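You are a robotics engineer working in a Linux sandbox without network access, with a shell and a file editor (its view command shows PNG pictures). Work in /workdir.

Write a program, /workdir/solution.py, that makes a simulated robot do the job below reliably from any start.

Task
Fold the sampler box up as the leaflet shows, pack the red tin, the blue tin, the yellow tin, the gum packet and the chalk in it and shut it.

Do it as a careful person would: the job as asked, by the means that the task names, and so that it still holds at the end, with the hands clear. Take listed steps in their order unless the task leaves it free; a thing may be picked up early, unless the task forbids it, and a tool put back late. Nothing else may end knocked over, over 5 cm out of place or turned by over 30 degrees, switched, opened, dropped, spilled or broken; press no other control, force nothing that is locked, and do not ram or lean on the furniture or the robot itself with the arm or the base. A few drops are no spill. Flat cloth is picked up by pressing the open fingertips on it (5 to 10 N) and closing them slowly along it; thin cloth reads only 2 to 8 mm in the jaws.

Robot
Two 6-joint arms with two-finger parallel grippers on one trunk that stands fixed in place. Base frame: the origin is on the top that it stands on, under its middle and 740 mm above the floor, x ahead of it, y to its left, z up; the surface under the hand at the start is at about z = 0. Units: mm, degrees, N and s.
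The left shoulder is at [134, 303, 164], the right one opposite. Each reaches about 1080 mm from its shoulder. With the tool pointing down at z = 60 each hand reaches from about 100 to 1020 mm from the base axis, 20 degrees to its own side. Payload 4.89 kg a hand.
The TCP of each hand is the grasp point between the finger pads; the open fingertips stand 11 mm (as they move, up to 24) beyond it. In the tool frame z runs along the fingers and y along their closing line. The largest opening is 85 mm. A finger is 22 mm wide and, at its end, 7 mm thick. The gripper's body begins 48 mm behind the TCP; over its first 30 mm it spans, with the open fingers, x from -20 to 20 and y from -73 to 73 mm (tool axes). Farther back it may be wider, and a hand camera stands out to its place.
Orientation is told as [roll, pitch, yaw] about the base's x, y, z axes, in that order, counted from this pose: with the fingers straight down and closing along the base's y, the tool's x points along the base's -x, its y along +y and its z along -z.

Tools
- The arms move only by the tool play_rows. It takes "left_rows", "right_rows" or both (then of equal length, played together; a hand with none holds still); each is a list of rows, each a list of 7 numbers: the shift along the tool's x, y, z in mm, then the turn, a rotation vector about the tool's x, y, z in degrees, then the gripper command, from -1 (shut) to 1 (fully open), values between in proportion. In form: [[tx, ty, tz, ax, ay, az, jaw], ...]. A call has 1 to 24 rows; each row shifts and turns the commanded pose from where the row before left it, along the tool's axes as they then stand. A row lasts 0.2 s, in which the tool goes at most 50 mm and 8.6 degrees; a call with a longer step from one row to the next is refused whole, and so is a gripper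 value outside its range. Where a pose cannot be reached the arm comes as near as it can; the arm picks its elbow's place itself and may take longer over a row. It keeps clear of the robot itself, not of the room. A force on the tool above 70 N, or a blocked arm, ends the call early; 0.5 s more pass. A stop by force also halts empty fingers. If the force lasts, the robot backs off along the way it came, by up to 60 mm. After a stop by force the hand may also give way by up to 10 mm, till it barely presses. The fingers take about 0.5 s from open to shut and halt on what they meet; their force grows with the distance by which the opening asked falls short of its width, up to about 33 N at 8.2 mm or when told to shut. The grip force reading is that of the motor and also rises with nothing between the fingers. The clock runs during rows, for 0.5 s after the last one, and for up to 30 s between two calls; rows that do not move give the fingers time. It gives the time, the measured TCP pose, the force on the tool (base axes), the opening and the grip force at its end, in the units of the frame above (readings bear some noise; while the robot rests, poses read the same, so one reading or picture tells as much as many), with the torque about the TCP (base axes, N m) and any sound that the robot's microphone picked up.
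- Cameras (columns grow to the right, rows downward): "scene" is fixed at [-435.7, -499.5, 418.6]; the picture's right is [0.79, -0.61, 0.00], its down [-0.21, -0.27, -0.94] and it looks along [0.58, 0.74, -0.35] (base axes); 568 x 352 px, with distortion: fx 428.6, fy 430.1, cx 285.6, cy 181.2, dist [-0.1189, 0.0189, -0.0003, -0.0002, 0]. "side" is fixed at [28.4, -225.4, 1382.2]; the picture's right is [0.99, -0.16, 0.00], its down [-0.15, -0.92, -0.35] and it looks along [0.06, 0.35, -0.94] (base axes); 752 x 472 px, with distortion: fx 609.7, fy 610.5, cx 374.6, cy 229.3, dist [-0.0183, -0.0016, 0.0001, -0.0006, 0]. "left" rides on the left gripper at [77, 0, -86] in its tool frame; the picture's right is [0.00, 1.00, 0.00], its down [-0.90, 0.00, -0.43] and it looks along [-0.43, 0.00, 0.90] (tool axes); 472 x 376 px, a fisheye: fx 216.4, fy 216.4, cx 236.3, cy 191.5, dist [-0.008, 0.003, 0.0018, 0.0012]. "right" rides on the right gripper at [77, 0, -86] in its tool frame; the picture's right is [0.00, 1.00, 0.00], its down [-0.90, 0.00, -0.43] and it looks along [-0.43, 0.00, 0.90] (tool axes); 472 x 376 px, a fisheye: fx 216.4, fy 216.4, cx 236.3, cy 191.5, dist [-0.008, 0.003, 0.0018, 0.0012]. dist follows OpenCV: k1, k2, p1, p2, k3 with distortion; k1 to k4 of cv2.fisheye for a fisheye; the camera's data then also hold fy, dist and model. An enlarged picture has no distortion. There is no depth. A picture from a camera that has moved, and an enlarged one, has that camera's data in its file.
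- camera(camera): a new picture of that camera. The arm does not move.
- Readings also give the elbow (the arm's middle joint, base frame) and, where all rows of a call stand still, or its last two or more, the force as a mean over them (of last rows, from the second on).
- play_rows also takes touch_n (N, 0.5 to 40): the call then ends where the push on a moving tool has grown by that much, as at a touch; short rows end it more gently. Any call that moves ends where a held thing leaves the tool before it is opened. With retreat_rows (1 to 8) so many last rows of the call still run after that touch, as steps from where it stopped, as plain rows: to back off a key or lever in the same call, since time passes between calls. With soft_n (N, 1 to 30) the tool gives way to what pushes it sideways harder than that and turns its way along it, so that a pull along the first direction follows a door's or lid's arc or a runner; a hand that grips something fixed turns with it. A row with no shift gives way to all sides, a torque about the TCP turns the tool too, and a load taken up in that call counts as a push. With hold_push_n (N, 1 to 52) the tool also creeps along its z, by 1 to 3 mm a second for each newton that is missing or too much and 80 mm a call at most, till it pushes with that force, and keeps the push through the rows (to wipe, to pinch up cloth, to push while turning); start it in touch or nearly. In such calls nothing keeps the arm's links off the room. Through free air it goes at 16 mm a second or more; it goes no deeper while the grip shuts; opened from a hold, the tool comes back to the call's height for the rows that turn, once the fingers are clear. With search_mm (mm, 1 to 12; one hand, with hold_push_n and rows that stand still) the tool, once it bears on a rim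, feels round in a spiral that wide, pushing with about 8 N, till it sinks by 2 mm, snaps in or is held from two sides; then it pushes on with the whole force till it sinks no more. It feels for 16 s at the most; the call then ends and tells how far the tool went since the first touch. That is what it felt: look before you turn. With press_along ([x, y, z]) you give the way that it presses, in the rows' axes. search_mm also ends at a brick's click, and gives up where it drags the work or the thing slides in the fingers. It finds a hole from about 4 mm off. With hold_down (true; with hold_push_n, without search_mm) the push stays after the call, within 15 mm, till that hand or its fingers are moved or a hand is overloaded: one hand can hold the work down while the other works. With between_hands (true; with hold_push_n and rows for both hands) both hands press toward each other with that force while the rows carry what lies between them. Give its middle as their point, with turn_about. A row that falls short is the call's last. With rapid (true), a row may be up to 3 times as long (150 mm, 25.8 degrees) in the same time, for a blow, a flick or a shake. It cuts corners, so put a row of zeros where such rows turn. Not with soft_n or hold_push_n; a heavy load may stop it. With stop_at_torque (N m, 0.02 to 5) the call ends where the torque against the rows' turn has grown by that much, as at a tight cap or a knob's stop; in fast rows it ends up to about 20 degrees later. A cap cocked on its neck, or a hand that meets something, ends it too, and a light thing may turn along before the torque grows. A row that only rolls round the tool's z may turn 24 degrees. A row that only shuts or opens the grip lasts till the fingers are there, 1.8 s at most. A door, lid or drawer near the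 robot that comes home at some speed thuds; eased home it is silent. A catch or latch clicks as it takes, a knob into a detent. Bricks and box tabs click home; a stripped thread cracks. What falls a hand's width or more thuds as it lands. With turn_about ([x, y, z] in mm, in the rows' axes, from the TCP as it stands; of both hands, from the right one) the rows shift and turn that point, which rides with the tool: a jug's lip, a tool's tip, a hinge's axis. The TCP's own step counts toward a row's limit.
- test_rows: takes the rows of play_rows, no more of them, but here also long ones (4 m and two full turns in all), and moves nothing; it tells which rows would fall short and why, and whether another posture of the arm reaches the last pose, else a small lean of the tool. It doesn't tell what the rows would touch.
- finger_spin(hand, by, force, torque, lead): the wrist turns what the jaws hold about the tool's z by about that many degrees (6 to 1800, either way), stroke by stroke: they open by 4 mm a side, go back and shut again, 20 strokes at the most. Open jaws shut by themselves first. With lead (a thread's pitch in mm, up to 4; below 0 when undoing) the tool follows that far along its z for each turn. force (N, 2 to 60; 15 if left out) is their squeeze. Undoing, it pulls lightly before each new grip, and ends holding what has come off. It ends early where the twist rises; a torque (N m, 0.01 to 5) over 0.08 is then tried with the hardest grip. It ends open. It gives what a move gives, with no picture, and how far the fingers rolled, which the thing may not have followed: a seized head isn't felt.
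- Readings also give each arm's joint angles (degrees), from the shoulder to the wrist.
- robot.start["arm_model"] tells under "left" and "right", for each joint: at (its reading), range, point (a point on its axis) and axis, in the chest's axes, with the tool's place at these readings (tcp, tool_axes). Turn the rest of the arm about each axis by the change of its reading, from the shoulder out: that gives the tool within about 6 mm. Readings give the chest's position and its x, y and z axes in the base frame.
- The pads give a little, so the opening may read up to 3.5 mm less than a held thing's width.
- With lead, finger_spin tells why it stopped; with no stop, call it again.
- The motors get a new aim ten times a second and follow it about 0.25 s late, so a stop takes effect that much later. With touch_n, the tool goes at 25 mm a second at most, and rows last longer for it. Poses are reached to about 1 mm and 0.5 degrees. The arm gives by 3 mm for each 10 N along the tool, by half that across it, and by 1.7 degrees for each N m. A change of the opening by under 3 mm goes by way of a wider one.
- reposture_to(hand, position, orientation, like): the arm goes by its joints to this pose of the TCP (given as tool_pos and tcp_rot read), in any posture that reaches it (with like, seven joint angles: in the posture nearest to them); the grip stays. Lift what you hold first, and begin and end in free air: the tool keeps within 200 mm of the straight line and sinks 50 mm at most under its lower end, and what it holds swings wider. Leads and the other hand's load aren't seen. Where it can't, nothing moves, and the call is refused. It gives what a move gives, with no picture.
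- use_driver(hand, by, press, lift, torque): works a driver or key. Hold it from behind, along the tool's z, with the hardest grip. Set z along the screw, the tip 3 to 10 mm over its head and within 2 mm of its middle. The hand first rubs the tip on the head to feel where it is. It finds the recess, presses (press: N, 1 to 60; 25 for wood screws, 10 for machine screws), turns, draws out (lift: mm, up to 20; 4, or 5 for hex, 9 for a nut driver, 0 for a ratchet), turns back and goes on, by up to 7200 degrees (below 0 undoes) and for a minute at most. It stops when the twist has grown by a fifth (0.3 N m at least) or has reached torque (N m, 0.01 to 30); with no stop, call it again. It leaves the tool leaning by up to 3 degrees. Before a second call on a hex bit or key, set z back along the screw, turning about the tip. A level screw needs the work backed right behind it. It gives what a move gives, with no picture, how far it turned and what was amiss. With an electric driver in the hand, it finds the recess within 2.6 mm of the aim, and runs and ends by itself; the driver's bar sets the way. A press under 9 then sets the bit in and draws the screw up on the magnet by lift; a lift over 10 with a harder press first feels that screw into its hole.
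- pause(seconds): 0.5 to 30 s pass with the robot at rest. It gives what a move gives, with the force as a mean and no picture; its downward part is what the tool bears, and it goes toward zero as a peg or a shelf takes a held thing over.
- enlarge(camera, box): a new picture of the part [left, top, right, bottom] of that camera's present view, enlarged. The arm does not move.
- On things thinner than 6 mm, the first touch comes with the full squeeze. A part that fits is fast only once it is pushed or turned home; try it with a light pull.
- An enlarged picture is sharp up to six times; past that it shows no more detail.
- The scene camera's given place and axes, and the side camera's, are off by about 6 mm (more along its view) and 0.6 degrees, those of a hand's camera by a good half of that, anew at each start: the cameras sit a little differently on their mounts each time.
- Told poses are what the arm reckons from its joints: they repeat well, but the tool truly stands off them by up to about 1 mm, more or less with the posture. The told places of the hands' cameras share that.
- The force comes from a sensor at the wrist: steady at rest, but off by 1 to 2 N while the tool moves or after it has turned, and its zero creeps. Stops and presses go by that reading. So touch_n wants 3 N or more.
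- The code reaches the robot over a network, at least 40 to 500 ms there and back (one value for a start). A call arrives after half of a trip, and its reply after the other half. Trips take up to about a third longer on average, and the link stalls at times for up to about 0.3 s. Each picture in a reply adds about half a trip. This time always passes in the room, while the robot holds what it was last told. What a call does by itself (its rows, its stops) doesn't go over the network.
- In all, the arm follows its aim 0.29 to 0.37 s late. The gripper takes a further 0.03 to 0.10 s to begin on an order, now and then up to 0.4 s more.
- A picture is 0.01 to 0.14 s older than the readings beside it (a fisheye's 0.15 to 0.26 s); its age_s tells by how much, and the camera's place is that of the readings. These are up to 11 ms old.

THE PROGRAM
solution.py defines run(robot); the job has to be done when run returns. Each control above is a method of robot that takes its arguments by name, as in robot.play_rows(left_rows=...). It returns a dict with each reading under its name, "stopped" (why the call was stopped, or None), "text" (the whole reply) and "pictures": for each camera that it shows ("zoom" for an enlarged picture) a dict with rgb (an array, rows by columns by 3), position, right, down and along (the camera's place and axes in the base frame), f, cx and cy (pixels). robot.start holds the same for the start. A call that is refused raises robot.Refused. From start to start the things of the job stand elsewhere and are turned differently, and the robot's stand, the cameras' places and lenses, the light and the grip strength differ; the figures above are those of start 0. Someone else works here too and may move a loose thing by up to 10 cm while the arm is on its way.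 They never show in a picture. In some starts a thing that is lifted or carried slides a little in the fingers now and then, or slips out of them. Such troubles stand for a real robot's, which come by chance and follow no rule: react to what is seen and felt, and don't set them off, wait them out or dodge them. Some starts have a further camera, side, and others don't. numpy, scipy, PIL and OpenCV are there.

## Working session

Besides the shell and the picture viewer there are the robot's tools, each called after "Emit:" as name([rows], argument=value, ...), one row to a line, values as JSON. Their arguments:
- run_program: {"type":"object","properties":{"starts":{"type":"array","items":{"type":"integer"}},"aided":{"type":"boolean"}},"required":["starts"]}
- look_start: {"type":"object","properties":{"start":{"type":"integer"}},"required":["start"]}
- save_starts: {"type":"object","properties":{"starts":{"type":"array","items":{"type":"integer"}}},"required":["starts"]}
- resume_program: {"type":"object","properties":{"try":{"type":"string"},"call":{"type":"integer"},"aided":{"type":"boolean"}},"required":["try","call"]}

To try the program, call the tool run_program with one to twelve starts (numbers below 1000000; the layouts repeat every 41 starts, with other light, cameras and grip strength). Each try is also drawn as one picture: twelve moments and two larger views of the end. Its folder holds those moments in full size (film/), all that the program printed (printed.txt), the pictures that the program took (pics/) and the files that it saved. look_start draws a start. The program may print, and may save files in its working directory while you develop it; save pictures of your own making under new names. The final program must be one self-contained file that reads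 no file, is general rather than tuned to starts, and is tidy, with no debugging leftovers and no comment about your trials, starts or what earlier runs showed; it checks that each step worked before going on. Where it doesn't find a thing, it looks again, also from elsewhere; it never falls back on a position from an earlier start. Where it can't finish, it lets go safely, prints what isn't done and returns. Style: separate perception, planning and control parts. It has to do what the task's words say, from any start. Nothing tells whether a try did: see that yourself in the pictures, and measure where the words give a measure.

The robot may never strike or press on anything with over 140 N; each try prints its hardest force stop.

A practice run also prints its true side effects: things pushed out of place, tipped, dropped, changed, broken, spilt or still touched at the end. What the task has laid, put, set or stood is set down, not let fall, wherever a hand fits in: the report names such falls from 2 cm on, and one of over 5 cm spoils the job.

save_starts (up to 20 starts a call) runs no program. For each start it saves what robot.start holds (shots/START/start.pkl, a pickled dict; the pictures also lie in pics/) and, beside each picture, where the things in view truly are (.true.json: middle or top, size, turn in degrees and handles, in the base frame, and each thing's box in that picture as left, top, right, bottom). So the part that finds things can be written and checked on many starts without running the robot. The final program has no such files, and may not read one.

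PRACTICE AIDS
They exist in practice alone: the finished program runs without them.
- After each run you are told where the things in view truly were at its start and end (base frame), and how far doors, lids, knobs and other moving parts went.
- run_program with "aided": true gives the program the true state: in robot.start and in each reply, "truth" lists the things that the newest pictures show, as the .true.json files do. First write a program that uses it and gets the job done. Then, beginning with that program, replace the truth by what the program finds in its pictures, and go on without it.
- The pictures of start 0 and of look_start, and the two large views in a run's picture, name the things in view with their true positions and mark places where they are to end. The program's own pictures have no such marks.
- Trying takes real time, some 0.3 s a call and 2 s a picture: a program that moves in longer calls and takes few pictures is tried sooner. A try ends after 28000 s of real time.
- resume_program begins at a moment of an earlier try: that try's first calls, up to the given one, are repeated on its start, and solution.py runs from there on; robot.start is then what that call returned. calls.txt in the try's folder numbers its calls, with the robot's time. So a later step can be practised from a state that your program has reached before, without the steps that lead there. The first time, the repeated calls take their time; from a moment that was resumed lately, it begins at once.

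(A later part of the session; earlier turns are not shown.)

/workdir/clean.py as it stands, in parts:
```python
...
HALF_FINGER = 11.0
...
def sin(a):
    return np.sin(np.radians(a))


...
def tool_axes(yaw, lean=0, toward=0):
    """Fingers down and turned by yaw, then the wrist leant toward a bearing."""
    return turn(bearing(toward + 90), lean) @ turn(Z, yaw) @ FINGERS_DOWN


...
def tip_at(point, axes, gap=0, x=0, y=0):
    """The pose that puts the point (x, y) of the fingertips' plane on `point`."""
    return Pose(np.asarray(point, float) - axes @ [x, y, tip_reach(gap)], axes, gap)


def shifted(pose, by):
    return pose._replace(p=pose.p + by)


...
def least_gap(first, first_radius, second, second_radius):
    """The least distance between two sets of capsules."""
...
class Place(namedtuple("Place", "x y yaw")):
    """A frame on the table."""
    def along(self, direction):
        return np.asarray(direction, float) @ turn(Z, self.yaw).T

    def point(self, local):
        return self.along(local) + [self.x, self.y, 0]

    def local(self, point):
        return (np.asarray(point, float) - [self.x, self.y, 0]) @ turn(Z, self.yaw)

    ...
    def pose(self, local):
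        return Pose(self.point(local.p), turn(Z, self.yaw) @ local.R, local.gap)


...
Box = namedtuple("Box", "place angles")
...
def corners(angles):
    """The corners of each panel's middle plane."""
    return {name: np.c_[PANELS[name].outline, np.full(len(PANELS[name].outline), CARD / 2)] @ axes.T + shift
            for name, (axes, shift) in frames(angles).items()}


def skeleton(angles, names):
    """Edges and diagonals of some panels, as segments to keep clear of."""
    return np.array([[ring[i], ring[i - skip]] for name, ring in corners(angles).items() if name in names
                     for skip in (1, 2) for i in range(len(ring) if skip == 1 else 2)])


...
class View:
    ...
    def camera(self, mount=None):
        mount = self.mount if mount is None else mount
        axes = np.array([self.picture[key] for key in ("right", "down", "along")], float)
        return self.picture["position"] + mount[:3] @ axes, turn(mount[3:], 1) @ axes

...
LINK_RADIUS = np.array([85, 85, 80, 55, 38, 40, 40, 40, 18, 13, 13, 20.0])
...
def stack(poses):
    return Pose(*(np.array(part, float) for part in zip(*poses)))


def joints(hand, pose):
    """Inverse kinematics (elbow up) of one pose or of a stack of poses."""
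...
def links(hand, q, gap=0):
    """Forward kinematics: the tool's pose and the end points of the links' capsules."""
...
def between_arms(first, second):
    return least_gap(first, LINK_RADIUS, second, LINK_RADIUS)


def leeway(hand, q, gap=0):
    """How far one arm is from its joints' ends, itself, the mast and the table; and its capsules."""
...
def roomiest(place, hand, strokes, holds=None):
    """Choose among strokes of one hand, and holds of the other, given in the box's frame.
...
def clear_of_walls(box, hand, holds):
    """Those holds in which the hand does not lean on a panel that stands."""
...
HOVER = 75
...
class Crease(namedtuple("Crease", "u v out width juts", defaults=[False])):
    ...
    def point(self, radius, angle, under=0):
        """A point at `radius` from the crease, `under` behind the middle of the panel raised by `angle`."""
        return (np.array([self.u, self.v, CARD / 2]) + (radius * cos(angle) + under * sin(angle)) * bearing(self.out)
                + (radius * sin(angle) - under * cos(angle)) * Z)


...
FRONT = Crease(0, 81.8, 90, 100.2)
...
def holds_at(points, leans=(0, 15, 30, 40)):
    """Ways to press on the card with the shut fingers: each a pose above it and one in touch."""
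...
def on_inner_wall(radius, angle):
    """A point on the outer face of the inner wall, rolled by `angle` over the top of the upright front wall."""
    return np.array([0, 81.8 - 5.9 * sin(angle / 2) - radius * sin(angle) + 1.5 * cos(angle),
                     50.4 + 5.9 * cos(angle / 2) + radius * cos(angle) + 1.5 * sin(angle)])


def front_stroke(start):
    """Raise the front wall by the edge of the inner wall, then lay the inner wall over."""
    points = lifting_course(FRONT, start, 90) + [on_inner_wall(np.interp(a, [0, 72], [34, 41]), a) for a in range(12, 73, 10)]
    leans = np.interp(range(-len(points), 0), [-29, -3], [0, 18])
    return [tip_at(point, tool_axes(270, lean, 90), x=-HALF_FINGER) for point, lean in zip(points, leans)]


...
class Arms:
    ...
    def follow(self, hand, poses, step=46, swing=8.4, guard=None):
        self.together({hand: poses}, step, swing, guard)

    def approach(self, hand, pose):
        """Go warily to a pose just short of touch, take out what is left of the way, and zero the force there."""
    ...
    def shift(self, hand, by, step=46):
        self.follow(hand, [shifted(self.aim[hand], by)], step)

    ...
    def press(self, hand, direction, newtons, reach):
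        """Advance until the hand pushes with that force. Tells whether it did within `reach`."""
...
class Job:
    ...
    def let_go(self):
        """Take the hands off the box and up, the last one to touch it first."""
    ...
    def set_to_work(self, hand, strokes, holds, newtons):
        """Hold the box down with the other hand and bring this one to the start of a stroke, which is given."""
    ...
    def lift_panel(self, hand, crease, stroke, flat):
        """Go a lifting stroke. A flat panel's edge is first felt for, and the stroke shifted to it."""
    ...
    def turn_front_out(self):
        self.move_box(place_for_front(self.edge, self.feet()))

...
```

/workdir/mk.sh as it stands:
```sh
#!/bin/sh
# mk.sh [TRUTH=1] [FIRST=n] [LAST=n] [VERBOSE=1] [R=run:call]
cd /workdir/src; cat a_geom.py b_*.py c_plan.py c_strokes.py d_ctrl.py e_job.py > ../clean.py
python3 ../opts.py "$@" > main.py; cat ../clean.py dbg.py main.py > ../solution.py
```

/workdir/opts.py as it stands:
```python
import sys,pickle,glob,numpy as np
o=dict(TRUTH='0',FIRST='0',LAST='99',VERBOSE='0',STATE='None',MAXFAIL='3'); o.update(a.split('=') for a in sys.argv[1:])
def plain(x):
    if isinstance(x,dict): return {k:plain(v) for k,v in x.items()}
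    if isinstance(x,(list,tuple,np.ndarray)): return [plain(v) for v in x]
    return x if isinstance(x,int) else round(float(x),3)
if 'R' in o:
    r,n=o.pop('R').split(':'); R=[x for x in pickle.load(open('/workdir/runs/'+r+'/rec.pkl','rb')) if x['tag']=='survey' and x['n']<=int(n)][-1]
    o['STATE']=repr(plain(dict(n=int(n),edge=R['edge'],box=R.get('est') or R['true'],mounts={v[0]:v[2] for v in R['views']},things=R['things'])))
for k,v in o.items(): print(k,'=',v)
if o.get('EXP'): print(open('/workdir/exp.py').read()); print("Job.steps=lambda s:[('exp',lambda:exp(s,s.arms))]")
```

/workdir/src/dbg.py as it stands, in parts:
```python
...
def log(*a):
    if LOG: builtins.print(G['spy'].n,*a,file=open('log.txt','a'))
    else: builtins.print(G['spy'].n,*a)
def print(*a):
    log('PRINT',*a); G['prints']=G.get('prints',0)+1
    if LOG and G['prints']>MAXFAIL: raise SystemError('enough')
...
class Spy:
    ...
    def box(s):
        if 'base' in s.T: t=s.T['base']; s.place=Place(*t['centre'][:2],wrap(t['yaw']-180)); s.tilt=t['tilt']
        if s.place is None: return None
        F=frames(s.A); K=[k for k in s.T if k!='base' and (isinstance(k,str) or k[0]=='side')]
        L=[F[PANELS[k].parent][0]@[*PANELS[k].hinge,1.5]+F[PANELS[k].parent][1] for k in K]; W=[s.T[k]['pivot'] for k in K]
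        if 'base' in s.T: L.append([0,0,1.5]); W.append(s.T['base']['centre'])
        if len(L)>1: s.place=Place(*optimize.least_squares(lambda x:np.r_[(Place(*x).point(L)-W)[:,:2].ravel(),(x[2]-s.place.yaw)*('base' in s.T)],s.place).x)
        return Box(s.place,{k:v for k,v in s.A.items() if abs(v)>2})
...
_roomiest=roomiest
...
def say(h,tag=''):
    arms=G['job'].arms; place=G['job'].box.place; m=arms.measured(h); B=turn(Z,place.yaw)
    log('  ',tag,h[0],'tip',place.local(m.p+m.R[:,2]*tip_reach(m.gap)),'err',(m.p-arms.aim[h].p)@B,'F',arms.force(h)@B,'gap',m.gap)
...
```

```bash
cd /workdir && cat src/e_job.py
```

```text
# ----------------------------------------------------------------------------
# The job
# ----------------------------------------------------------------------------

TRIES = 4
# Card springs back: for each kind of crease, how far it is bent, where it then rests, and the rests that will do.
Fold = namedtuple("Fold", "bent rest least most")
FOLDS = {"side": Fold(148, 82, 72, 100), "ear": Fold(152, 86, 70, 115), "wing": Fold(105, 52, 44, 100),
         "flap": Fold(171, 97, 93, 115)}
ROLLED = {"front": 89.5, "top": 91, "inner": 88.5, ("side", 1): 89, ("side", -1): 89, ("ear", 1, 1): 90, ("ear", -1, 1): 90}
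RAISED = {"back": 46, "lid": 17}
TUCKED = {"back": 90, "lid": 58, ("wing", 1): 88, ("wing", -1): 88, ("ear", 1, -1): 90, ("ear", -1, -1): 90}
SHUT = {"lid": 89, "flap": 93}
CLOSING_PLACE = Place(105, 205, -8)


def every(ranges):
    """All combinations of these ranges of crease angles."""
    return [dict(zip(ranges, angles)) for angles in itertools.product(*ranges.values())]


class Job:
    """The steps of the leaflet. Each is looked at once it is done, and tried again if it has not worked."""

    def __init__(self, robot):
        self.arms = Arms(robot)
        self.eyes = Eyes(self.arms)
        self.box = self.edge = self.doubted = None
        self.things, self.slots = {}, {}
        self.busy = []

    # Looking

    def believe(self, place=None, angles=()):
        self.box = Box(place or self.box.place, {**self.box.angles, **dict(angles)})
        tall = [name for name, ring in corners(self.box.angles).items() if ring[:, 2].max() > 60]
        self.arms.hurdles = self.box.place.point(skeleton(self.box.angles, tall)) if tall else None

    def survey(self, trials=()):
        self.let_go()
        self.arms.bring(**STANDBY)
        self.believe(*relocate(self.box, self.eyes.look(), self.edge, trials))

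    def glance(self):
        """Just before the hands go down the box must still be in its place. A survey overrules a glance."""
        confirmed = self.doubted and self.doubted.offset(self.box.place) < 3
        if not confirmed and has_moved(self.box, self.eyes.look()):
            self.doubted = self.box.place
            raise Trouble("the box has been moved")

    def find_blank(self):
        """Find the blank, and use its known outline to measure how the cameras sit on the hands."""
        self.arms.together({hand: [risen(self.arms.aim[hand])] for hand in HANDS})
        self.arms.bring(**STANDBY)
        views = self.eyes.look()
        self.edge = table_edge(views)
        between_hands = (STANDBY["left"].p + STANDBY["right"].p) / 2
        box = search_place(Box(Place(*between_hands[:2], 0), {}), views, self.edge, 200, 60)
        box = fit_outline(box, views, reaches=(18, 10))[0]
        for hand in HANDS:
            for pose in viewpoints(hand, box.place.point([0, 0, 0])):
                self.arms.bring(**{**ASIDE, hand: pose})
                views += self.eyes.look([hand])
        self.box, marks = fit_outline(box, views, reaches=(12, 6, 3, 2), calibrate=True)
        if marks < 200:
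            raise Trouble("the blank is not to be seen")
        self.eyes.mounts = {view.hand: view.mount for view in views}

    def look_for(self, names):
        """Look from one place after another, first where they were last seen, until these things are found."""
        missing = list(names)
        known = [self.things[name].foot for name in names if name in self.things]
        for pose in lookouts(known, self.box.place):
            self.arms.bring(right=pose)
            view, = self.eyes.look(["right"])
            for name in list(missing):
                sighting = find_thing(view, THINGS[name], self.box.place)
                if sighting:
                    self.things[name] = sighting
                    missing.remove(name)
            if not missing:
                return
        raise Trouble("not found: " + ", ".join(missing))

    def find_things(self):
        self.look_for(THINGS)
        self.slots = slots_for(self.things)

    def feet(self):
        """Where the things stand that are not packed."""
        return [sighting.foot for sighting in self.things.values() if sighting.foot[2] != CARD]

    # What the steps share

    def until(self, done, act, check):
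        """Act and check until a thing is done."""
        for _ in range(TRIES):
            if done():
                return
            try:
                act()
            except Trouble as trouble:
                print("Trying again:", trouble)
            check()
        if not done():
            raise Trouble("it has not worked in several tries")

    def let_go(self):
        """Take the hands off the box and up, the last one to touch it first."""
        while self.busy:
            hand, gap = self.busy.pop()
            up = Z
            if gap:
                self.arms.jaws(hand, gap)
                up = self.arms.aim[hand].R[:, 2] / self.arms.aim[hand].R[2, 2]
            self.arms.shift(hand, 12 * up, 4)
            self.arms.shift(hand, max(HOVER + 25 - self.arms.aim[hand].p[2], 15) * up, 20)

    def set_to_work(self, hand, strokes, holds, newtons):
        """Hold the box down with the other hand and bring this one to the start of a stroke, which is given."""
        arms, place, holder = self.arms, self.box.place, OTHER[hand]
        holds = clear_of_walls(self.box, holder, holds)
        _, i, j = roomiest(place, hand, strokes, holds)
        stroke, (above, touch) = ([place.pose(pose) for pose in poses] for poses in (strokes[i], holds[j]))
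        arms.bring(**{holder: above, hand: stroke[0]})
        self.glance()
        self.busy += [(holder, 0), (hand, 0)]
        arms.approach(holder, shifted(touch, 6 * Z))
        if not arms.press(holder, -Z, newtons, 35):
            raise Trouble("the holding hand met nothing")
        return stroke

    # Moving the box

    def move_box(self, goal, slack=9):
        self.until(lambda: self.box.place.offset(goal) < slack, lambda: self.carry(goal), self.survey)

    def carry(self, goal):
        """Slide the box by a wall that stands."""
        arms = self.arms
        route = [self.box.place] + box_route(self.box, goal, self.feet())
        ways = [[shifted(route[0].pose(grip), 55 * Z)] + [place.pose(grip) for place in route]
                for grip in (front_grips() if self.box.angles.get("inner", 0) > 80 else side_grips())]
        way = best_alone(ways)
        arms.bring(left=ASIDE["left"], right=way[0])
        self.glance()
        self.busy.append(("right", way[0].gap))
        arms.approach("right", way[1])
        arms.jaws("right", 0)
        if not 1 < arms.measured("right").gap < 13:
            raise Trouble("the wall is not in the jaws")
        arms.follow("right", [pose._replace(gap=0) for pose in way[2:]], 12, 4)
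        self.believe(goal)

    def drag(self, goal):
        """Slide the flat blank under two fingertips."""
        arms, place = self.arms, self.box.place
        by = 1.35 * np.array([goal.x - place.x, goal.y - place.y, 0])
        ways = [[shifted(touch, HOVER * Z), shifted(touch, 6 * Z), shifted(touch, by)]
                for touch in map(place.pose, dragging_touches())]
        above, near, _ = best_alone(ways)
        arms.bring(left=ASIDE["left"], right=above)
        self.glance()
        self.busy.append(("right", 0))
        arms.approach("right", near)
        arms.press("right", -Z, 14, 20)
        arms.shift("right", by, 8)
        self.believe(goal)

    # Folding

    def fold(self, name, act):
        fold = FOLDS[name if name in FOLDS else name[0]]

        def bend():
            act(fold.bent)
            self.believe(angles={name: fold.rest})

        self.until(lambda: fold.least <= self.box.angles.get(name, 0) <= fold.most, bend,
                   lambda: self.survey(every({name: range(-88 * (name[0] == "ear"), 121, 4)})))

    def lift_panel(self, hand, crease, stroke, flat):
        """Go a lifting stroke. A flat panel's edge is first felt for, and the stroke shifted to it."""
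        arms, out = self.arms, self.box.place.along(bearing(crease.out))
        arms.approach(hand, shifted(stroke[1], 7 * Z))
        arms.follow(hand, [stroke[1]], 4)
        if flat:
            if not crease.juts:
                arms.press(hand, -Z, 2, 2)
            arms.shift(hand, -5 * out, 4)
            if not arms.press(hand, -out, 15, 13):
                raise Trouble("the panel's edge was not felt")
            stroke = [shifted(pose, arms.aim[hand].p - stroke[2].p) for pose in stroke]
        arms.follow(hand, stroke[2:], 5, guard=35)
        return stroke

    def fold_over(self, hand, name, crease, bent, tilts, points):
        """Bend a panel over a crease that lies on the table, and keep it there till it takes a set."""
        start = max(self.box.angles.get(name, 0), 0)
        strokes = lifting_strokes(crease, start * (start > 6), bent, tilts)
        stroke = self.lift_panel(hand, crease, self.set_to_work(hand, strokes, holds_at(points), 42), start <= 6)
        self.arms.wait(5)
        self.arms.follow(hand, stroke[:len(stroke) // 2:-2], 12)
        self.arms.shift(hand, 8 * self.box.place.along(bearing(crease.out)))

    def fold_side(self, side, bent):
        if side > 0:
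            def goal():
                return place_for_first_side(self.box.place, self.edge, self.feet())
            self.until(lambda: self.box.place.offset(goal()) < 12, lambda: self.drag(goal()), self.survey)
        else:
            self.move_box(Place(max(10, self.edge + 70), 180, -8))
        points = [(-side * u, v) for u in (15, 30) for v in (-30, -12)]
        self.fold_over("right" if side > 0 else "left", ("side", side), SIDES[side], bent, (0, 15 * side), points)

    def turn_front_out(self):
        self.move_box(place_for_front(self.edge, self.feet()))

    def fold_ear(self, side, end, bent):
        self.turn_front_out()
        hand = "right" if end > 0 else "left"
        strokes = ear_strokes(side, end, self.box.angles.get(("ear", side, end), 0), bent)
        stroke = self.set_to_work(hand, strokes, holds_at([(-15 * side, -15 * end)], (0, 15, 30)), 20)
        self.arms.approach(hand, stroke[1])
        self.arms.follow(hand, stroke[2:], 10)
        self.arms.wait(5)
        self.arms.follow(hand, stroke[:9:-1], 14)

    def fold_sides_and_ears(self):
        for side in (1, -1):
            self.fold(("side", side), lambda bent: self.fold_side(side, bent))
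        for side, end in ((1, 1), (-1, 1), (-1, -1), (1, -1)):
            self.fold(("ear", side, end), lambda bent: self.fold_ear(side, end, bent))

    def roll_front(self):
        """Raise the front wall and lay the inner wall over the ears."""
        holds = holds_at([(0, -10), (0, -30), (30, -20)], (15, 22, 30))
        start = self.box.angles.get("front", 0)
        self.lift_panel("right", FRONT, self.set_to_work("right", [front_stroke(start * (start > 3))], holds, 42), start <= 3)
        self.busy = [("left", 0)]
        self.let_go()
        self.busy = [("right", 0)]
        self.arms.bring(steady=True, left=STANDBY["left"])

    def latch_front(self):
        """One hand pinches the rolled wall flat, the other presses on it till its tabs click into the floor."""
        self.turn_front_out()
        arms, place = self.arms, self.box.place
        straddle, pinches, presses = straddling_stroke(), pinching_strokes(), latching_presses()
        _, i, j = roomiest(place, "right", pinches, presses)
        above, touch = map(place.pose, presses[j])
        if self.box.angles.get("inner", 0) < 80:
            self.roll_front()
        else:
            straddle = straddle[2:]
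            arms.bring(right=shifted(place.pose(straddle[0]), 40 * Z))
        arms.sounds, self.busy = "", [("right", 40)]
        arms.follow("right", [place.pose(pose) for pose in straddle + pinches[i]], 4, 6, guard=35)
        arms.bring(steady=True, left=above)
        self.busy.insert(0, ("left", 0))
        arms.approach("left", shifted(touch, 8 * Z))
        for newtons in (20, 32, 45):
            if "click" not in arms.sounds:
                arms.press("left", -Z, newtons, 25)
        self.believe(angles=ROLLED)

    def lock_front(self):
        sprung = [{"front": front, "top": top, "inner": 1.2 * top} for front in range(0, 61, 4) for top in (0, 20, 50)]
        self.until(lambda: "click" in self.arms.sounds and self.box.angles.get("inner", 0) > 80, self.latch_front,
                   lambda: self.survey([ROLLED] + sprung))

    def turn_lid_out(self):
        self.move_box(Place(self.edge + 203, 205, -92), 7)

    def fold_wing(self, side, bent):
        self.turn_lid_out()
        points = [(side * u, v) for v in (-188, -175) for u in (10, -20)]
        self.fold_over("left", ("wing", side), WINGS[side], bent, (0, -20, 20, -35, 35), points)

    def fold_flap(self, bent):
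        self.turn_lid_out()
        self.fold_over("left", "flap", FLAP, bent, (0,), [(0, -173)])

    def raise_lid(self):
        self.turn_lid_out()
        stroke = self.set_to_work("left", raising_strokes(), raising_holds(), 20)
        self.arms.follow("left", stroke[1:3], 25)
        self.arms.follow("left", stroke[3:], 10)
        self.arms.wait(15)
        self.arms.follow("left", stroke[:10:-1], 20)
        self.arms.shift("left", self.box.place.along([0, -40, 40]))
        self.believe(angles=RAISED)

    def survey_lid(self):
        self.survey(every({"back": range(34, 59, 4), "lid": range(5, 30, 4)}) + every({"back": range(0, 33, 4), "lid": [0]}))

    def crease_lid(self):
        for side in (1, -1):
            self.fold(("wing", side), lambda bent: self.fold_wing(side, bent))
        self.fold("flap", self.fold_flap)
        self.until(lambda: self.box.angles.get("back", 0) > 33, self.raise_lid, self.survey_lid)

    # Packing

    def hover_over(self, name):
        """Bring the open jaws over a thing, with a fresh look at it from there. Gives the stroke that packs it."""
        kind = THINGS[name]
        for _ in range(TRIES):
            stroke = best_alone(packing_strokes(kind, self.things[name], self.slots[name], self.box.place))
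            self.arms.bring(left=ASIDE["left"], right=stroke[1]._replace(gap=kind.width + 20))
            sighting = find_thing(*self.eyes.look(["right"]), kind, self.box.place)
            if sighting is None:
                raise Trouble(f"the {name} is no longer there")
            moved, self.things[name] = np.linalg.norm(sighting.foot - self.things[name].foot), sighting
            if moved < 2.5:
                break
        return stroke

    def put_in(self, name):
        arms, kind = self.arms, THINGS[name]
        self.move_box(Place(max(self.edge + 203, 110), 205, -92), 25)
        take, above, *_, over, put = (pose._replace(gap=0) for pose in self.hover_over(name))
        self.busy.append(("right", kind.width + 8))
        arms.approach("right", take._replace(gap=kind.width + 20))
        arms.jaws("right", 0)
        for pose in (take, above, over):
            arms.follow("right", [pose], 25)
            if abs(arms.measured("right").gap - kind.width) > 5:
                raise Trouble(f"the {name} is not in the jaws")
        if arms.lower("right", put) > 8:
            arms.follow("right", [over, above], 25)
            arms.lower("right", take)
            raise Trouble(f"the {name} did not go down into its place")
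        self.things[name] = Sighting(self.box.place.point([*self.slots[name], CARD]), self.box.place.yaw)

    def pack(self, name):
        def packed():
            return np.linalg.norm(self.box.place.local(self.things[name].foot)[:2] - self.slots[name]) < 9

        def check():
            self.survey()
            self.look_for([name])

        self.until(packed, lambda: self.put_in(name), check)

    def check_packing(self):
        self.look_for(THINGS)
        for name in THINGS:
            self.pack(name)

    # Shutting

    def tuck(self):
        """Both hands press the wings in and take the lid down by them, till they are inside the side walls."""
        arms = self.arms
        self.move_box(CLOSING_PLACE)
        self.survey_lid()
        (place, angles), strokes = self.box, {}
        for hand, side in MIRROR.items():
            ways = tucking_strokes(side, angles["back"], angles["lid"], angles["wing", side])
            strokes[hand] = [place.pose(pose) for pose in ways[roomiest(place, hand, ways)[1]]]
        arms.bring(**{hand: shifted(stroke[0], 70 * Z) for hand, stroke in strokes.items()})
        self.glance()
        self.busy += [(hand, 0) for hand in HANDS]
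        for hand, stroke in strokes.items():
            arms.approach(hand, stroke[0])
        try:
            arms.together({hand: stroke[1:] for hand, stroke in strokes.items()}, 5, guard=20)
            self.believe(angles=TUCKED)
        finally:
            arms.together({hand: [shifted(arms.aim[hand], place.along([25 * side, 0, 5]))]
                           for hand, side in MIRROR.items()}, 8)

    def press_lid(self):
        arms, place = self.arms, self.box.place
        stroke = best_alone([[place.pose(pose) for pose in way] for way in shutting_strokes(self.box.angles["lid"])])
        arms.bring(right=stroke[0])
        self.glance()
        self.busy.append(("right", 0))
        arms.approach("right", stroke[1])
        arms.follow("right", stroke[2:], 5, guard=14)
        arms.wait(5)
        self.believe(angles=SHUT)

    def shut(self):
        tucked = [{**TUCKED, "lid": lid} for lid in range(40, 93, 2)]
        sprung = every({"back": range(40, 61, 4), "lid": range(12, 41, 4), ("wing", 1): [54], ("wing", -1): [54]})
        self.until(lambda: self.box.angles["back"] > 80, self.tuck, lambda: self.survey(tucked + sprung))
        self.until(lambda: self.box.angles["lid"] > 86, self.press_lid, lambda: self.survey(tucked))

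    def steps(self):
        return ([("find the blank", self.find_blank), ("find the things", self.find_things),
                 ("fold up the sides and their ears", self.fold_sides_and_ears), ("lock the front wall", self.lock_front),
                 ("crease the lid", self.crease_lid)]
                + [("pack the " + name, lambda name=name: self.pack(name)) for name in THINGS]
                + [("check the packing", self.check_packing), ("shut the lid", self.shut)])


def run(robot):
    job = Job(robot)
    steps = job.steps()
    try:
        while steps:
            steps[0][1]()
            steps.pop(0)
        print("The box is folded, packed and shut.")
    except Trouble as trouble:
        print(f"Gave up: {trouble}. Not done:", "; ".join(what for what, _ in steps))
        try:
            job.let_go()
            job.arms.bring(**STANDBY)
        except Trouble as trouble:
            print("The hands could not be taken clear:", trouble)
```

```bash
cd /workdir && grep -n "def on_inner_wall" -A42 v040.py | head -60; grep -n "def roll_front\|def lock_front\|def latch" -A34 v040.py | head -70; cat L.sh ed.py; ls runs | tail -12
```

```text
828:def on_inner_wall(radius, angle):
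829-    """A point on the outer face of the inner wall, rolled by `angle` over the top of the upright front wall."""
830-    return np.array([0, 81.8 - 5.9 * sin(angle / 2) - radius * sin(angle) + 1.5 * cos(angle),
831-                     50.4 + 5.9 * cos(angle / 2) + radius * cos(angle) + 1.5 * sin(angle)])
832-
833-
834-def front_stroke(start):
835-    """Raise the front wall by the edge of the inner wall, then lay the inner wall over."""
836-    points = lifting_course(FRONT, start, 90) + [on_inner_wall(np.interp(a, [0, 72], [34, 41]), a) for a in range(12, 73, 10)]
837-    leans = np.interp(range(-len(points), 0), [-29, -3], [0, 18])
838-    return [tip_at(point, tool_axes(270, lean, 90), x=-HALF_FINGER) for point, lean in zip(points, leans)]
839-
840-
841-def straddling_stroke():
842-    """From the end of the front stroke: turn the jaws across the wall, go down over it and pinch it flat."""
843-    top = on_inner_wall(41, 85)[2]
844-    course = ((48, top, 0), (68, top, 42), (67, 47, 40), (66, 42, 37), (68, 34, 32), (71, 24, 26),
845-              (73, 16, 23), (75, 13, 20), (77, 12, 14), (78.8, 12, 0), (78.8, 12, 0))
846-    return [tip_at([0, 52, top], tool_axes(270))] + [tip_at([0, v, z], tool_axes(180), gap) for v, z, gap in course]
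847-
848-
849-def dragging_touches():
850-    return [tip_at([u, 0, CARD], tool_axes(yaw), WIDEST) for u in (40, 70, 100, 115) for yaw in (180, 0)]
851-
852-
853-def side_grips():
854-    return [tip_at([82.5, v, 24], tool_axes(yaw, lean, 90), 34)
855-            for lean in (0, 10, 17, 23, 28) for v in (0, 25, 45) for yaw in (90, 270)]
856-
857-
858-def front_grips():
859-    return [tip_at([u, 78.8, 24], tool_axes(yaw), 34) for u in (0, 30, 50) for yaw in (180, 0)]
860-
861-
862-def packing_strokes(kind, sighting, place):
863-    """Ways to take a thing and set it in its slot: above it, on it, above the slot, in the slot.
864-
865-    A hand that leans reaches farther; the thing stays level, for the lean is about the jaws' closing line.
866-    """
867-    strokes = []
868-    turns = (90, 75, 105) if kind.length == kind.width else (wrap(sighting.yaw - 90, 180) + 90,)
869-    for lean, yaw, flip in itertools.product((0, 10, 20, 30, 38, 45), turns, (0, 180)):
870-        if 42 * sin(lean) / cos(lean) + 20 / cos(lean) > 76 - kind.slot[0]:
1313:    def roll_front(self):
1314-        """Raise the front wall, roll the inner wall over the ears, and press till its tabs click home."""
1315-        arms = self.arms
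1316-        self.turn_front_out()
1317-        place, arms.sounds = self.box.place, ""
1318-        holds = holds_at([(0, -10), (0, -30), (30, -20)], (15, 22, 30))
1319-        start = self.box.angles.get("front", 0)
1320-        self.lift_panel("right", FRONT, self.set_to_work("right", [front_stroke(start * (start > 3))], holds, 42), start <= 3)
1321-        self.busy = [("left", 0)]
1322-        self.let_go()
1323-        self.busy = [("right", 40)]
1324-        arms.bring(left=STANDBY["left"])
1325-        arms.follow("right", [place.pose(pose) for pose in straddling_stroke()], 4, guard=35)
1326-        arms.shift("right", -18 * Z, 1.5)
1327-        arms.wait(2)
1328-        self.let_go()
1329-        self.believe(angles=ROLLED)
1330-        self.busy = [("right", 40)]
1331-        arms.jaws("right", 0)
1332-        if arms.measured("right").gap > 2:
1333-            arms.follow("right", [place.pose(straddling_stroke()[-1])], guard=6)
1334-            raise Trouble("the inner wall has not caught")
1335-        arms.approach("right", place.pose(tip_at([0, 76, 62], tool_axes(180))))
1336-        self.busy = [("right", 0)]
1337-        arms.press("right", -Z, 30, 26)
1338-
1339:    def lock_front(self):
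1340-        sprung = [{"front": front, "top": top, "inner": 1.2 * top} for front in range(0, 61, 4) for top in (0, 20, 50)]
1341-        self.until(lambda: "click" in self.arms.sounds and self.box.angles.get("inner", 0) > 80, self.roll_front,
1342-                   lambda: self.survey([ROLLED] + sprung))
1343-
1344-    def turn_lid_out(self):
1345-        self.move_box(Place(self.edge + 203, 205, -92), 7)
1346-
1347-    def fold_wing(self, side, bent):
1348-        self.turn_lid_out()
1349-        points = [(side * u, v) for v in (-188, -175) for u in (10, -20)]
1350-        self.fold_over("left", ("wing", side), WINGS[side], bent, (0, -20, 20, -35, 35), points)
1351-
1352-    def fold_flap(self, bent):
1353-        self.turn_lid_out()
1354-        self.fold_over("left", "flap", FLAP, bent, (0,), [(0, -173)])
1355-
1356-    def raise_lid(self):
1357-        self.turn_lid_out()
1358-        stroke = self.set_to_work("left", raising_strokes(), raising_holds(), 20)
1359-        self.arms.follow("left", stroke[1:3], 25)
1360-        self.arms.follow("left", stroke[3:], 10)
1361-        self.arms.wait(15)
1362-        self.arms.follow("left", stroke[:10:-1], 20)
1363-        self.arms.shift("left", self.box.place.along([0, -40, 40]))
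1364-        self.believe(angles=RAISED)
1365-
1366-    def survey_lid(self):
1367-        self.survey(every({"back": range(34, 59, 4), "lid": range(5, 30, 4)}) + every({"back": range(0, 33, 4), "lid": [0]}))
1368-
1369-    def crease_lid(self):
1370-        for side in (1, -1):
1371-            self.fold(("wing", side), lambda bent: self.fold_wing(side, bent))
1372-        self.fold("flap", self.fold_flap)
1373-        self.until(lambda: self.box.angles.get("back", 0) > 33, self.raise_lid, self.survey_lid)
#!/bin/sh
# L.sh [n runs] [grep -v pattern]
for d in $(ls -d /workdir/runs/* | tail -${1:-1}); do echo "== $(basename $d)"; grep -v "${2:-^$}" $d/log.txt | cut -c1-170; done
def sub(p,*pairs):
    p='/workdir/src/'+p+'.py'; s=open(p).read()
    for a,b in pairs:
        assert s.count(a)==1,(p,a,s.count(a)); s=s.replace(a,b)
    open(p,'w').write(s)
def between(p,a,b,new):
    p='/workdir/src/'+p+'.py'; s=open(p).read(); assert s.count(a)==1,(a,s.count(a)); i=s.index(a); j=s.index(b,i+1) if b else len(s)
    open(p,'w').write(s[:i]+new+s[j:])
040_start24
040_start3
040_start37
040_start7
040_start8
041_start20
041_start26
041_start28
041_start37
041_start7
041_start8
042_start7
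```

```bash
cd /workdir && cat runs/042*/log.txt | cut -c1-200; cat dry.py dry.sh | head -80
```

```text
361    91.6 45.2 21.8 e 98.3 s 80.7 tab [31.1 72.1] g 11.4 r tip [ 0.5 51.  66.1] err [0. 0. 0.] F [-0.   0.3  3.1] gap 0.0
363    84.7 72.2 33.9 e 89.0 s 86.2 tab [33.3 43.4] g 1.2 r tip [-0.5 66.5 48.7] err [-0.5 -0.5  1.6] F [ 1.5 -3.3  4.7] gap 40.7
365    86.1 82.4 31.3 e 89.3 s 88.1 tab [33.8 35.1] g 1.4 r tip [-0.4 65.2 42.8] err [-0.4 -0.8  0.6] F [ 0.5 -3.5  3.2] gap 38.0
367    87.5 94.0 33.1 e 89.6 s 89.5 tab [38.2 22.7] g 1.0 r tip [-0.3 67.3 35.1] err [-0.3 -0.8  1.1] F [ 0.8 -2.7  3.7] gap 31.9
369    88.3 97.6 46.5 e 89.5 s 90.1 tab [47.9 11.4] g 1.5 r tip [-0.6 70.1 26.3] err [-0.5 -0.9  2.2] F [ 0.8 -3.5  4.9] gap 27.3
371    88.7 97.3 57.8 e 89.5 s 90.0 tab [55.7  6.3] g 2.1 r tip [ 0.  72.8 21.7] err [-0.  -0.2  0.9] F [ 2.3 -2.3  4.7] gap 24.8
373    88.7 97.1 61.7 e 89.5 s 90.0 tab [58.5  5.1] g 5.0 r tip [-0.2 74.3 21.1] err [-0.1 -0.6  3.3] F [ 1.3 -6.  10.2] gap 22.1
375    88.7 94.0 66.0 e 89.5 s 89.7 tab [59.4  5. ] g 18.7 r tip [-0.1 75.5 21.1] err [-0.1 -1.3  5.2] F [ 2.  -6.7 13. ] gap 21.6
377    88.7 93.5 66.8 e 89.5 s 89.7 tab [59.7  5. ] g 18.0 r tip [-0.3 76.6 20.9] err [-0.2 -1.9  6.3] F [ 3.3 -8.2 15.9] gap 21.2
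379    88.7 93.0 67.5 e 89.5 s 89.6 tab [59.8  5. ] g 18.3 r tip [-0.4 76.8 20.9] err [-0.2 -1.7  6.3] F [ 2.7 -7.7 16. ] gap 21.2
381    88.7 92.6 68.1 e 89.5 s 89.6 tab [60.   4.9] g 17.5 r tip [-0.4 76.9 20.9] err [-0.3 -1.6 10.3] F [ 5.8 -5.9 25.4] gap 21.2
383    88.8 92.0 68.9 e 89.5 s 89.6 tab [60.1  4.9] g 17.2 r tip [-0.4 77.  20.9] err [-0.3 -1.5  5. ] F [ 3.2 -5.7 13.4] gap 20.8
385    88.7 91.4 69.8 e 89.5 s 89.3 tab [60.4  4.9] g 16.7 r tip [-0.6 77.5 20.9] err [-0.6 -1.1  1. ] F [ 1.  -3.2  4.2] gap 20.8
387    88.6 85.6 78.4 e 89.5 s 88.9 tab [62.7  4.8] g 19.1 r tip [ 0.  78.9 24.1] err [0.1 0.2 0.3] F [ 1.4 -1.5  1.8] gap 19.1
389    88.6 84.8 79.6 e 89.5 s 88.8 tab [63.   4.8] g 18.7 r tip [ 0.3 80.3 23.8] err [ 0.3 -0.6 -0. ] F [ 0.8 -2.9  1.8] gap 18.9
389 PRINT The box is folded, packed and shut.
389 END t=717 real 44
import sys,pickle,json,glob
exec(compile(open('solution.py').read(),'solution.py','exec'))
class Mock:
    class Refused(Exception): pass
    def __init__(s,n):
        s.start=pickle.load(open(f'shots/{n}/start.pkl','rb')); s.start['truth']=sum((json.load(open(f))['things'] for f in glob.glob(f'shots/{n}/pics/*.true.json')),[])
        s.d=dict(s.start); s.n=0; s.rows=0
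    def play_rows(s,**kw):
        d=s.d; w=(99,); s.n+=1
        for i in range(len(kw.get('left_rows') or kw.get('right_rows'))):
            C={}; s.rows+=1
            for h in HANDS:
                p=np.array(d[h+'_tool_pos']);R=Rotation.from_euler('xyz',d[h+'_tcp_rot'],degrees=True).as_matrix()@FINGERS_DOWN
                if h+'_rows' in kw:
                    r=kw[h+'_rows'][i]; assert np.linalg.norm(r[:3])<=50 and np.linalg.norm(r[3:6])<=8.6
                    p=p+R@r[:3]; R=R@Rotation.from_rotvec(r[3:6],degrees=True).as_matrix(); d[h+'_finger_gap']=(r[6]+1)*42.5
                    if d[h+'_finger_gap']<1 and h=='right': d[h+'_finger_gap']=G.get('w',0)
                d[h+'_tool_pos']=p; d[h+'_tcp_rot']=Rotation.from_matrix(R@FINGERS_DOWN).as_euler('xyz',degrees=True)
                m,C[h]=leeway(h,joints(h,Pose(p,R,0)),d[h+'_finger_gap']); w=min(w,(round(m),h))
            w=min(w,(round(between_arms(*C.values())),'both'))
        if w[0]<13: log('TIGHT',w,[f.name for f in traceback.extract_stack() if f.name in vars(Job) and f.name not in('until','fold')][-2:])
        d['text']='';d['stopped']=None; return dict(d)
    def __getattr__(s,k): return lambda **kw: dict(s.d)
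def fb(s):
    s.box=G['spy'].box(); s.edge=-52 if n in(7,11,16,21,29,30) else -150 if n==37 else -100; s.arms.bring(**STANDBY)
    for hand in HANDS:
        V=viewpoints(hand,s.box.place.point([0,0,0]))
        if len(V)<3: log('viewpoints',hand,len(V))
        for pose in V: s.arms.bring(**{**ASIDE,hand:pose})
def lf(s,names):
    if not s.things:
        I=list({tuple(t['centre']):t for t in m.start['truth'] if t['name'] in('tin','chalk','gum packet')}.values())
        for k in THINGS:
            t=([t for t in I if t['name'] in k] or [dict(centre=[310,250],yaw=90)])[0]; I=[x for x in I if x is not t]; s.things[k]=Sighting(np.array([*t['centre'][:2],9.]),t['yaw'])
        for p in lookouts([],s.box.place): s.arms.bring(right=p)
    else: s.arms.bring(right=next(lookouts([s.things[list(names)[0]].foot],s.box.place)))
Job.find_blank=fb; Job.look_for=lf; Job.glance=lambda s:None; Eyes.look=lambda s,*a:[None]; relocate=lambda b,*a:b
find_thing=lambda v,kind,p:Sighting(*[G['job'].things[k] for k in THINGS if THINGS[k] is kind][0])
def pr(s,*a): s.sounds='click'; return True
Arms.press=pr
for nm,w in(("carry",lambda *a:5),("hover_over",lambda k:THINGS[k].width),('let_go',lambda:0)):
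    hook(Job,nm)(lambda old,s,*a,w=w:(G.update(w=w(*a)),old(s,*a))[1])
_log=log; log=lambda *a:None if a[0]=='STEP' else _log(*a)
for n in map(int,sys.argv[1:]):
    m=Mock(n); G['spy']=Spy(m); t=time.time()
    if G['spy'].place is None: continue
    _run(G['spy']); builtins.print('== start',n,'calls',m.n,'rows',m.rows,'cpu %.0f'%(time.time()-t))
#!/bin/bash
# dry.sh N... : mock-run solution.py on these layouts, aggregated output
cd /workdir; export OMP_NUM_THREADS=1 OPENBLAS_NUM_THREADS=1; rm -f /tmp/dry_*.txt
echo "$@" | tr ' ' '\n' | xargs -P2 -I{} sh -c 'python3 dry.py {} > /tmp/dry_{}.txt 2>&1'
python3 - <<'P'
import glob,re,collections
D=collections.defaultdict(set)
for f in glob.glob('/tmp/dry_*.txt'):
    for l in open(f):
        if l.startswith('==') or 'raise_lid' in l: continue
        D[re.sub(r'^\d+ +','',l.strip()).replace("'",'')[:110]].add(int(f[9:-4]))
for k,v in sorted(D.items())[:40]: print(k,sorted(v) if len(v)<8 else f'x{len(v)}')
P
```

```bash
cd /workdir && cat > exp.py <<'E'
def front2(start):
    F=front_stroke(start)
    A=list(range(90,181,5)); R=np.interp(A,[90,105,150,180],[22,39,41,35])
    return F,[tip_at(on_inner_wall(r,a),tool_axes(270),x=HALF_FINGER) for r,a in zip(R,A)]
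def exp(j,arms):
    h='right'; sp=G['spy']
    def T():
        sp.camera(camera='right'); sp.camera(camera='left'); A=sp.A; tip=corners(A)['tab',1][2]; b=sp.box(); say(h,f"{A.get('front')} {A.get('top')} {A.get('inner')} e {A['ear',1,1]} s {A['side',1]} tab {tip[1:]} slid {place.local(b.place.point([0,0,0]))[:2]}")
    j.turn_front_out(); place=j.box.place
    F,D=front2(0)
    holds=holds_at([(0,-10),(0,-30),(0,-45)],(22,30,40))
    log(_roomiest(place,'right',[F+D],clear_of_walls(j.box,'left',holds)))
    S=j.set_to_work('right',[F+D],holds,42); say('left')
    j.lift_panel('right',FRONT,S[:len(F)],True); T()
    D=S[len(F):]
    for k in (D[:3],D[3:6],D[6:9],D[9:12],D[12:14],D[14:16],D[16:18],D[18:]):
        arms.follow(h,k,4,guard=40); T()
    for n in (20,30):
        arms.press(h,place.along(Y),n,8); T()
    arms.shift(h,place.along([0,-12,0]),4); T()
    arms.shift(h,55*Z,10); arms.approach(h,place.pose(tip_at([0,76,62],tool_axes(270)))); T()
    for n in (20,30,40): arms.press(h,-Z,n,20); T()
    j.let_go(); T()
E
./mk.sh R=041_start7:333 EXP=1 && cat > t.py <<'E'
exec(open('clean.py').read()); exec(open('exp.py').read())
F,D=front2(0)
A={('side',1):82,('side',-1):82,**{('ear',s,e):86 for s in(1,-1) for e in (1,-1)}}
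for x in (8,26,46):
    place=Place(x,188,-96)
    for pts in ([(0,-10)],[(0,-30)],[(0,-45)]):
        H=clear_of_walls(Box(place,A),'left',holds_at(pts,(22,30,40)))
        r,i,k=roomiest(place,'right',[F+D],H); z=-H[k][1].R[:,2]
        print(x,pts,len(H),round(r),round(np.degrees(np.arccos(z[2]))),round(np.degrees(np.arctan2(z[1],z[0]))))
E
OMP_NUM_THREADS=1 python3 t.py
```

```text
8 [(0, -10)] 54 -13 40 -100
8 [(0, -30)] 52 6 40 -100
8 [(0, -45)] 46 -4 30 -100
26 [(0, -10)] 54 -13 40 -100
26 [(0, -30)] 52 7 40 -100
26 [(0, -45)] 48 -4 30 -100
46 [(0, -10)] 52 -13 40 -80
46 [(0, -30)] 51 -7 40 -100
46 [(0, -45)] 48 -4 30 -80
```

```bash
cd /workdir && cat > t.py <<'E'
exec(open('clean.py').read()); exec(open('exp.py').read())
F,D=front2(0)
A={('side',1):82,('side',-1):82,**{('ear',s,e):86 for s in(1,-1) for e in (1,-1)}}
for x in (8,46):
    place=Place(x,188,-96); box=Box(place,A)
    walls=place.point(skeleton(A,list(A)))
    W=stack([place.pose(p) for p in F+D]); wb=links('right',joints('right',W))[1]
    for v in (-15,-30,-45,-60,-100):
      out=[]
      for lean in (30,38,45,52):
        best=[]
        for toward in (250,260,270,280):
          for spin in (0,90,180,270):
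            t=tip_at([0,v,3+6.5*sin(lean)],tool_axes(toward+spin,lean,toward)); m,b=leeway('left',joints('left',place.pose(t)))
            w=least_gap(b[7:],LINK_RADIUS[7:],walls,np.zeros(len(walls))); a=between_arms(wb,b).min()
            best.append((round(min(m,a)),round(w),toward,spin))
        out.append((lean,max(best)))
      print(x,v,out)
E
OMP_NUM_THREADS=1 python3 t.py
```

```text
8 -15 [(30, (5, 19, 260, 180)), (38, (8, 11, 260, 180)), (45, (7, 6, 260, 270)), (52, (14, 5, 260, 270))]
8 -30 [(30, (9, 17, 260, 180)), (38, (5, 14, 260, 270)), (45, (11, 6, 250, 90)), (52, (23, 3, 250, 270))]
8 -45 [(30, (4, 12, 260, 270)), (38, (14, 4, 250, 180)), (45, (25, 3, 250, 90)), (52, (38, 2, 250, 90))]
8 -60 [(30, (15, 8, 250, 90)), (38, (22, 7, 250, 90)), (45, (32, 7, 250, 90)), (52, (44, 15, 270, 270))]
8 -100 [(30, (20, 21, 250, 90)), (38, (39, 22, 250, 90)), (45, (55, 24, 270, 270)), (52, (44, 25, 270, 270))]
46 -15 [(30, (0, 21, 270, 90)), (38, (11, 19, 270, 90)), (45, (9, 18, 270, 270)), (52, (15, 17, 270, 270))]
46 -30 [(30, (10, 22, 270, 90)), (38, (9, 20, 270, 270)), (45, (13, 18, 270, 270)), (52, (24, 17, 270, 270))]
46 -45 [(30, (11, 18, 270, 90)), (38, (11, 17, 270, 270)), (45, (20, 17, 270, 270)), (52, (35, 16, 270, 270))]
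46 -60 [(30, (10, 16, 270, 270)), (38, (20, 12, 260, 90)), (45, (33, 12, 260, 90)), (52, (44, 15, 270, 270))]
46 -100 [(30, (28, 22, 260, 90)), (38, (45, 22, 260, 90)), (45, (55, 24, 270, 270)), (52, (44, 25, 270, 270))]
```

```bash
cd /workdir && python3 - <<'E'
s=open('exp.py').read()
s=s.replace("holds=holds_at([(0,-10),(0,-30),(0,-45)],(22,30,40))","holds=[[shifted(t,HOVER*Z),t] for t in [tip_at([0,-50,3+6.5*sin(52)],tool_axes(270+spin,52,270)) for spin in (90,270)]]")
open('exp.py','w').write(s)
E
./mk.sh R=041_start7:333 EXP=1
```

```text
(no output)
```

Emit:
resume_program(try="041_start7", call=333, aided=true)

```text
start 7: the program ran to its end; ended at 733 s after 94 calls; force stops 0; side effects: none; picture: runs/043_start7/film.png
truly, at the start (base frame, mm): sampler box middle [146.0, 199.0, 2.0], turned 174.0 degrees; tin middle [359.0, 404.0, 18.0], turned -110.0 degrees; sampler box inside top [146.0, 197.0, 3.0], turned 174.0 degrees; tin middle [354.0, 334.0, 18.0], turned -95.0 degrees; tin middle [348.0, 264.0, 18.0], turned -80.0 degrees; gum packet middle [342.0, 187.0, 18.0], turned -95.0 degrees; chalk middle [335.0, 105.0, 18.0], turned -95.0 degrees; leaflet middle [601.0, 241.0, 133.0], turned -97.0 degrees; tube socket middle [409.0, -230.0, 21.0], turned -90.0 degrees; yoke middle [334.0, -222.0, 16.0], turned -90.0 degrees; sampler box left back ear middle [240.0, 83.0, 2.0], turned to 0.0 degrees (shut 90.0, open 0.0); sampler box left lid wing middle [219.0, -19.0, 2.0], turned to 0.0 degrees (shut 90.0, open 0.0); empty paint tube middle [239.0, -198.0, 45.0], turned -90.0 degrees; order board middle [347.0, 254.0, 7.0], turned -95.0 degrees; sampler box left side middle [251.0, 188.0, 2.0], turned to 0.0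 degrees (shut 90.0, open 0.0); painting t-shirt middle [138.0, 674.0, 38.0], its own corners (two of the hem, then the upper outer ends) [[130.0, 754.0, 6.0], [141.0, 682.0, 5.0], [40.0, 625.0, 5.0], [214.0, 729.0, 5.0]], the middle of its top edge [114.0, 586.0, 12.0], 20% lying open
truly, at the end (base frame, mm): sampler box middle [48.0, 185.0, 2.0], turned 85.0 degrees; tin middle [359.0, 404.0, 18.0], turned -110.0 degrees; sampler box inside top [47.0, 185.0, 3.0], turned 85.0 degrees; tin middle [354.0, 334.0, 18.0], turned -95.0 degrees; tin middle [348.0, 264.0, 18.0], turned -80.0 degrees; gum packet middle [342.0, 187.0, 18.0], turned -95.0 degrees; chalk middle [335.0, 105.0, 18.0], turned -95.0 degrees; sampler box inner wall middle [149.0, 176.0, 54.0], turned to 71.6 degrees (shut 90.0, open 0.0); sampler box wall top middle [167.0, 175.0, 36.0], turned to 30.8 degrees (shut 90.0, open 0.0); sampler box front wall middle [148.0, 176.0, 17.0], turned to 41.0 degrees (shut 90.0, open 0.0); sampler box left front ear middle [124.0, 122.0, 29.0], turned to 84.6 degrees (shut 90.0, open 0.0); sampler box right front ear middle [134.0, 233.0, 29.0], turned to 84.1 degrees (shut 90.0, open 0.0); sampler box right back ear middle [-27.0, 250.0, 29.0], turned to 84.7 degrees (shut 90.0, open 0.0); sampler box left back ear middle [-37.0, 134.0, 29.0], turned to 85.3 degrees (shut 90.0, open 0.0); sampler box back wall middle [-57.0, 195.0, 1.0], turned to -0.4 degrees (shut 90.0, open 0.0); sampler box right side middle [56.0, 269.0, 26.0], turned to 82.6 degrees (shut 90.0, open 0.0)
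truly, parts that move: sampler box left back ear turns from 90 (shut) to 0 (open) degrees: 0 at the start, -12.3 to 145.8 on the way, 85.3 at the end; sampler box left lid wing turns from 90 (shut) to 0 (open) degrees: 0 at the start, 0 to 0.1 on the way, 0.1 at the end; sampler box left side turns from 90 (shut) to 0 (open) degrees: 0 at the start, 0 to 140.5 on the way, 81.9 at the end; sampler box right back ear turns from 90 (shut) to 0 (open) degrees: 0 at the start, -13.2 to 145.1 on the way, 84.7 at the end; sampler box right side turns from 90 (shut) to 0 (open) degrees: 0 at the start, 0 to 140.9 on the way, 82.6 at the end; sampler box right lid wing turns from 90 (shut) to 0 (open) degrees: 0 at the start, 0 to 0 on the way, -0 at the end; sampler box back wall turns from 90 (shut) to 0 (open) degrees: -0 at the start, -1.1 to 0.7 on the way, -0.4 at the end; sampler box lid turns from 90 (shut) to 0 (open) degrees: 0 at the start, -1.2 to 0 on the way, -1.2 at the end
```

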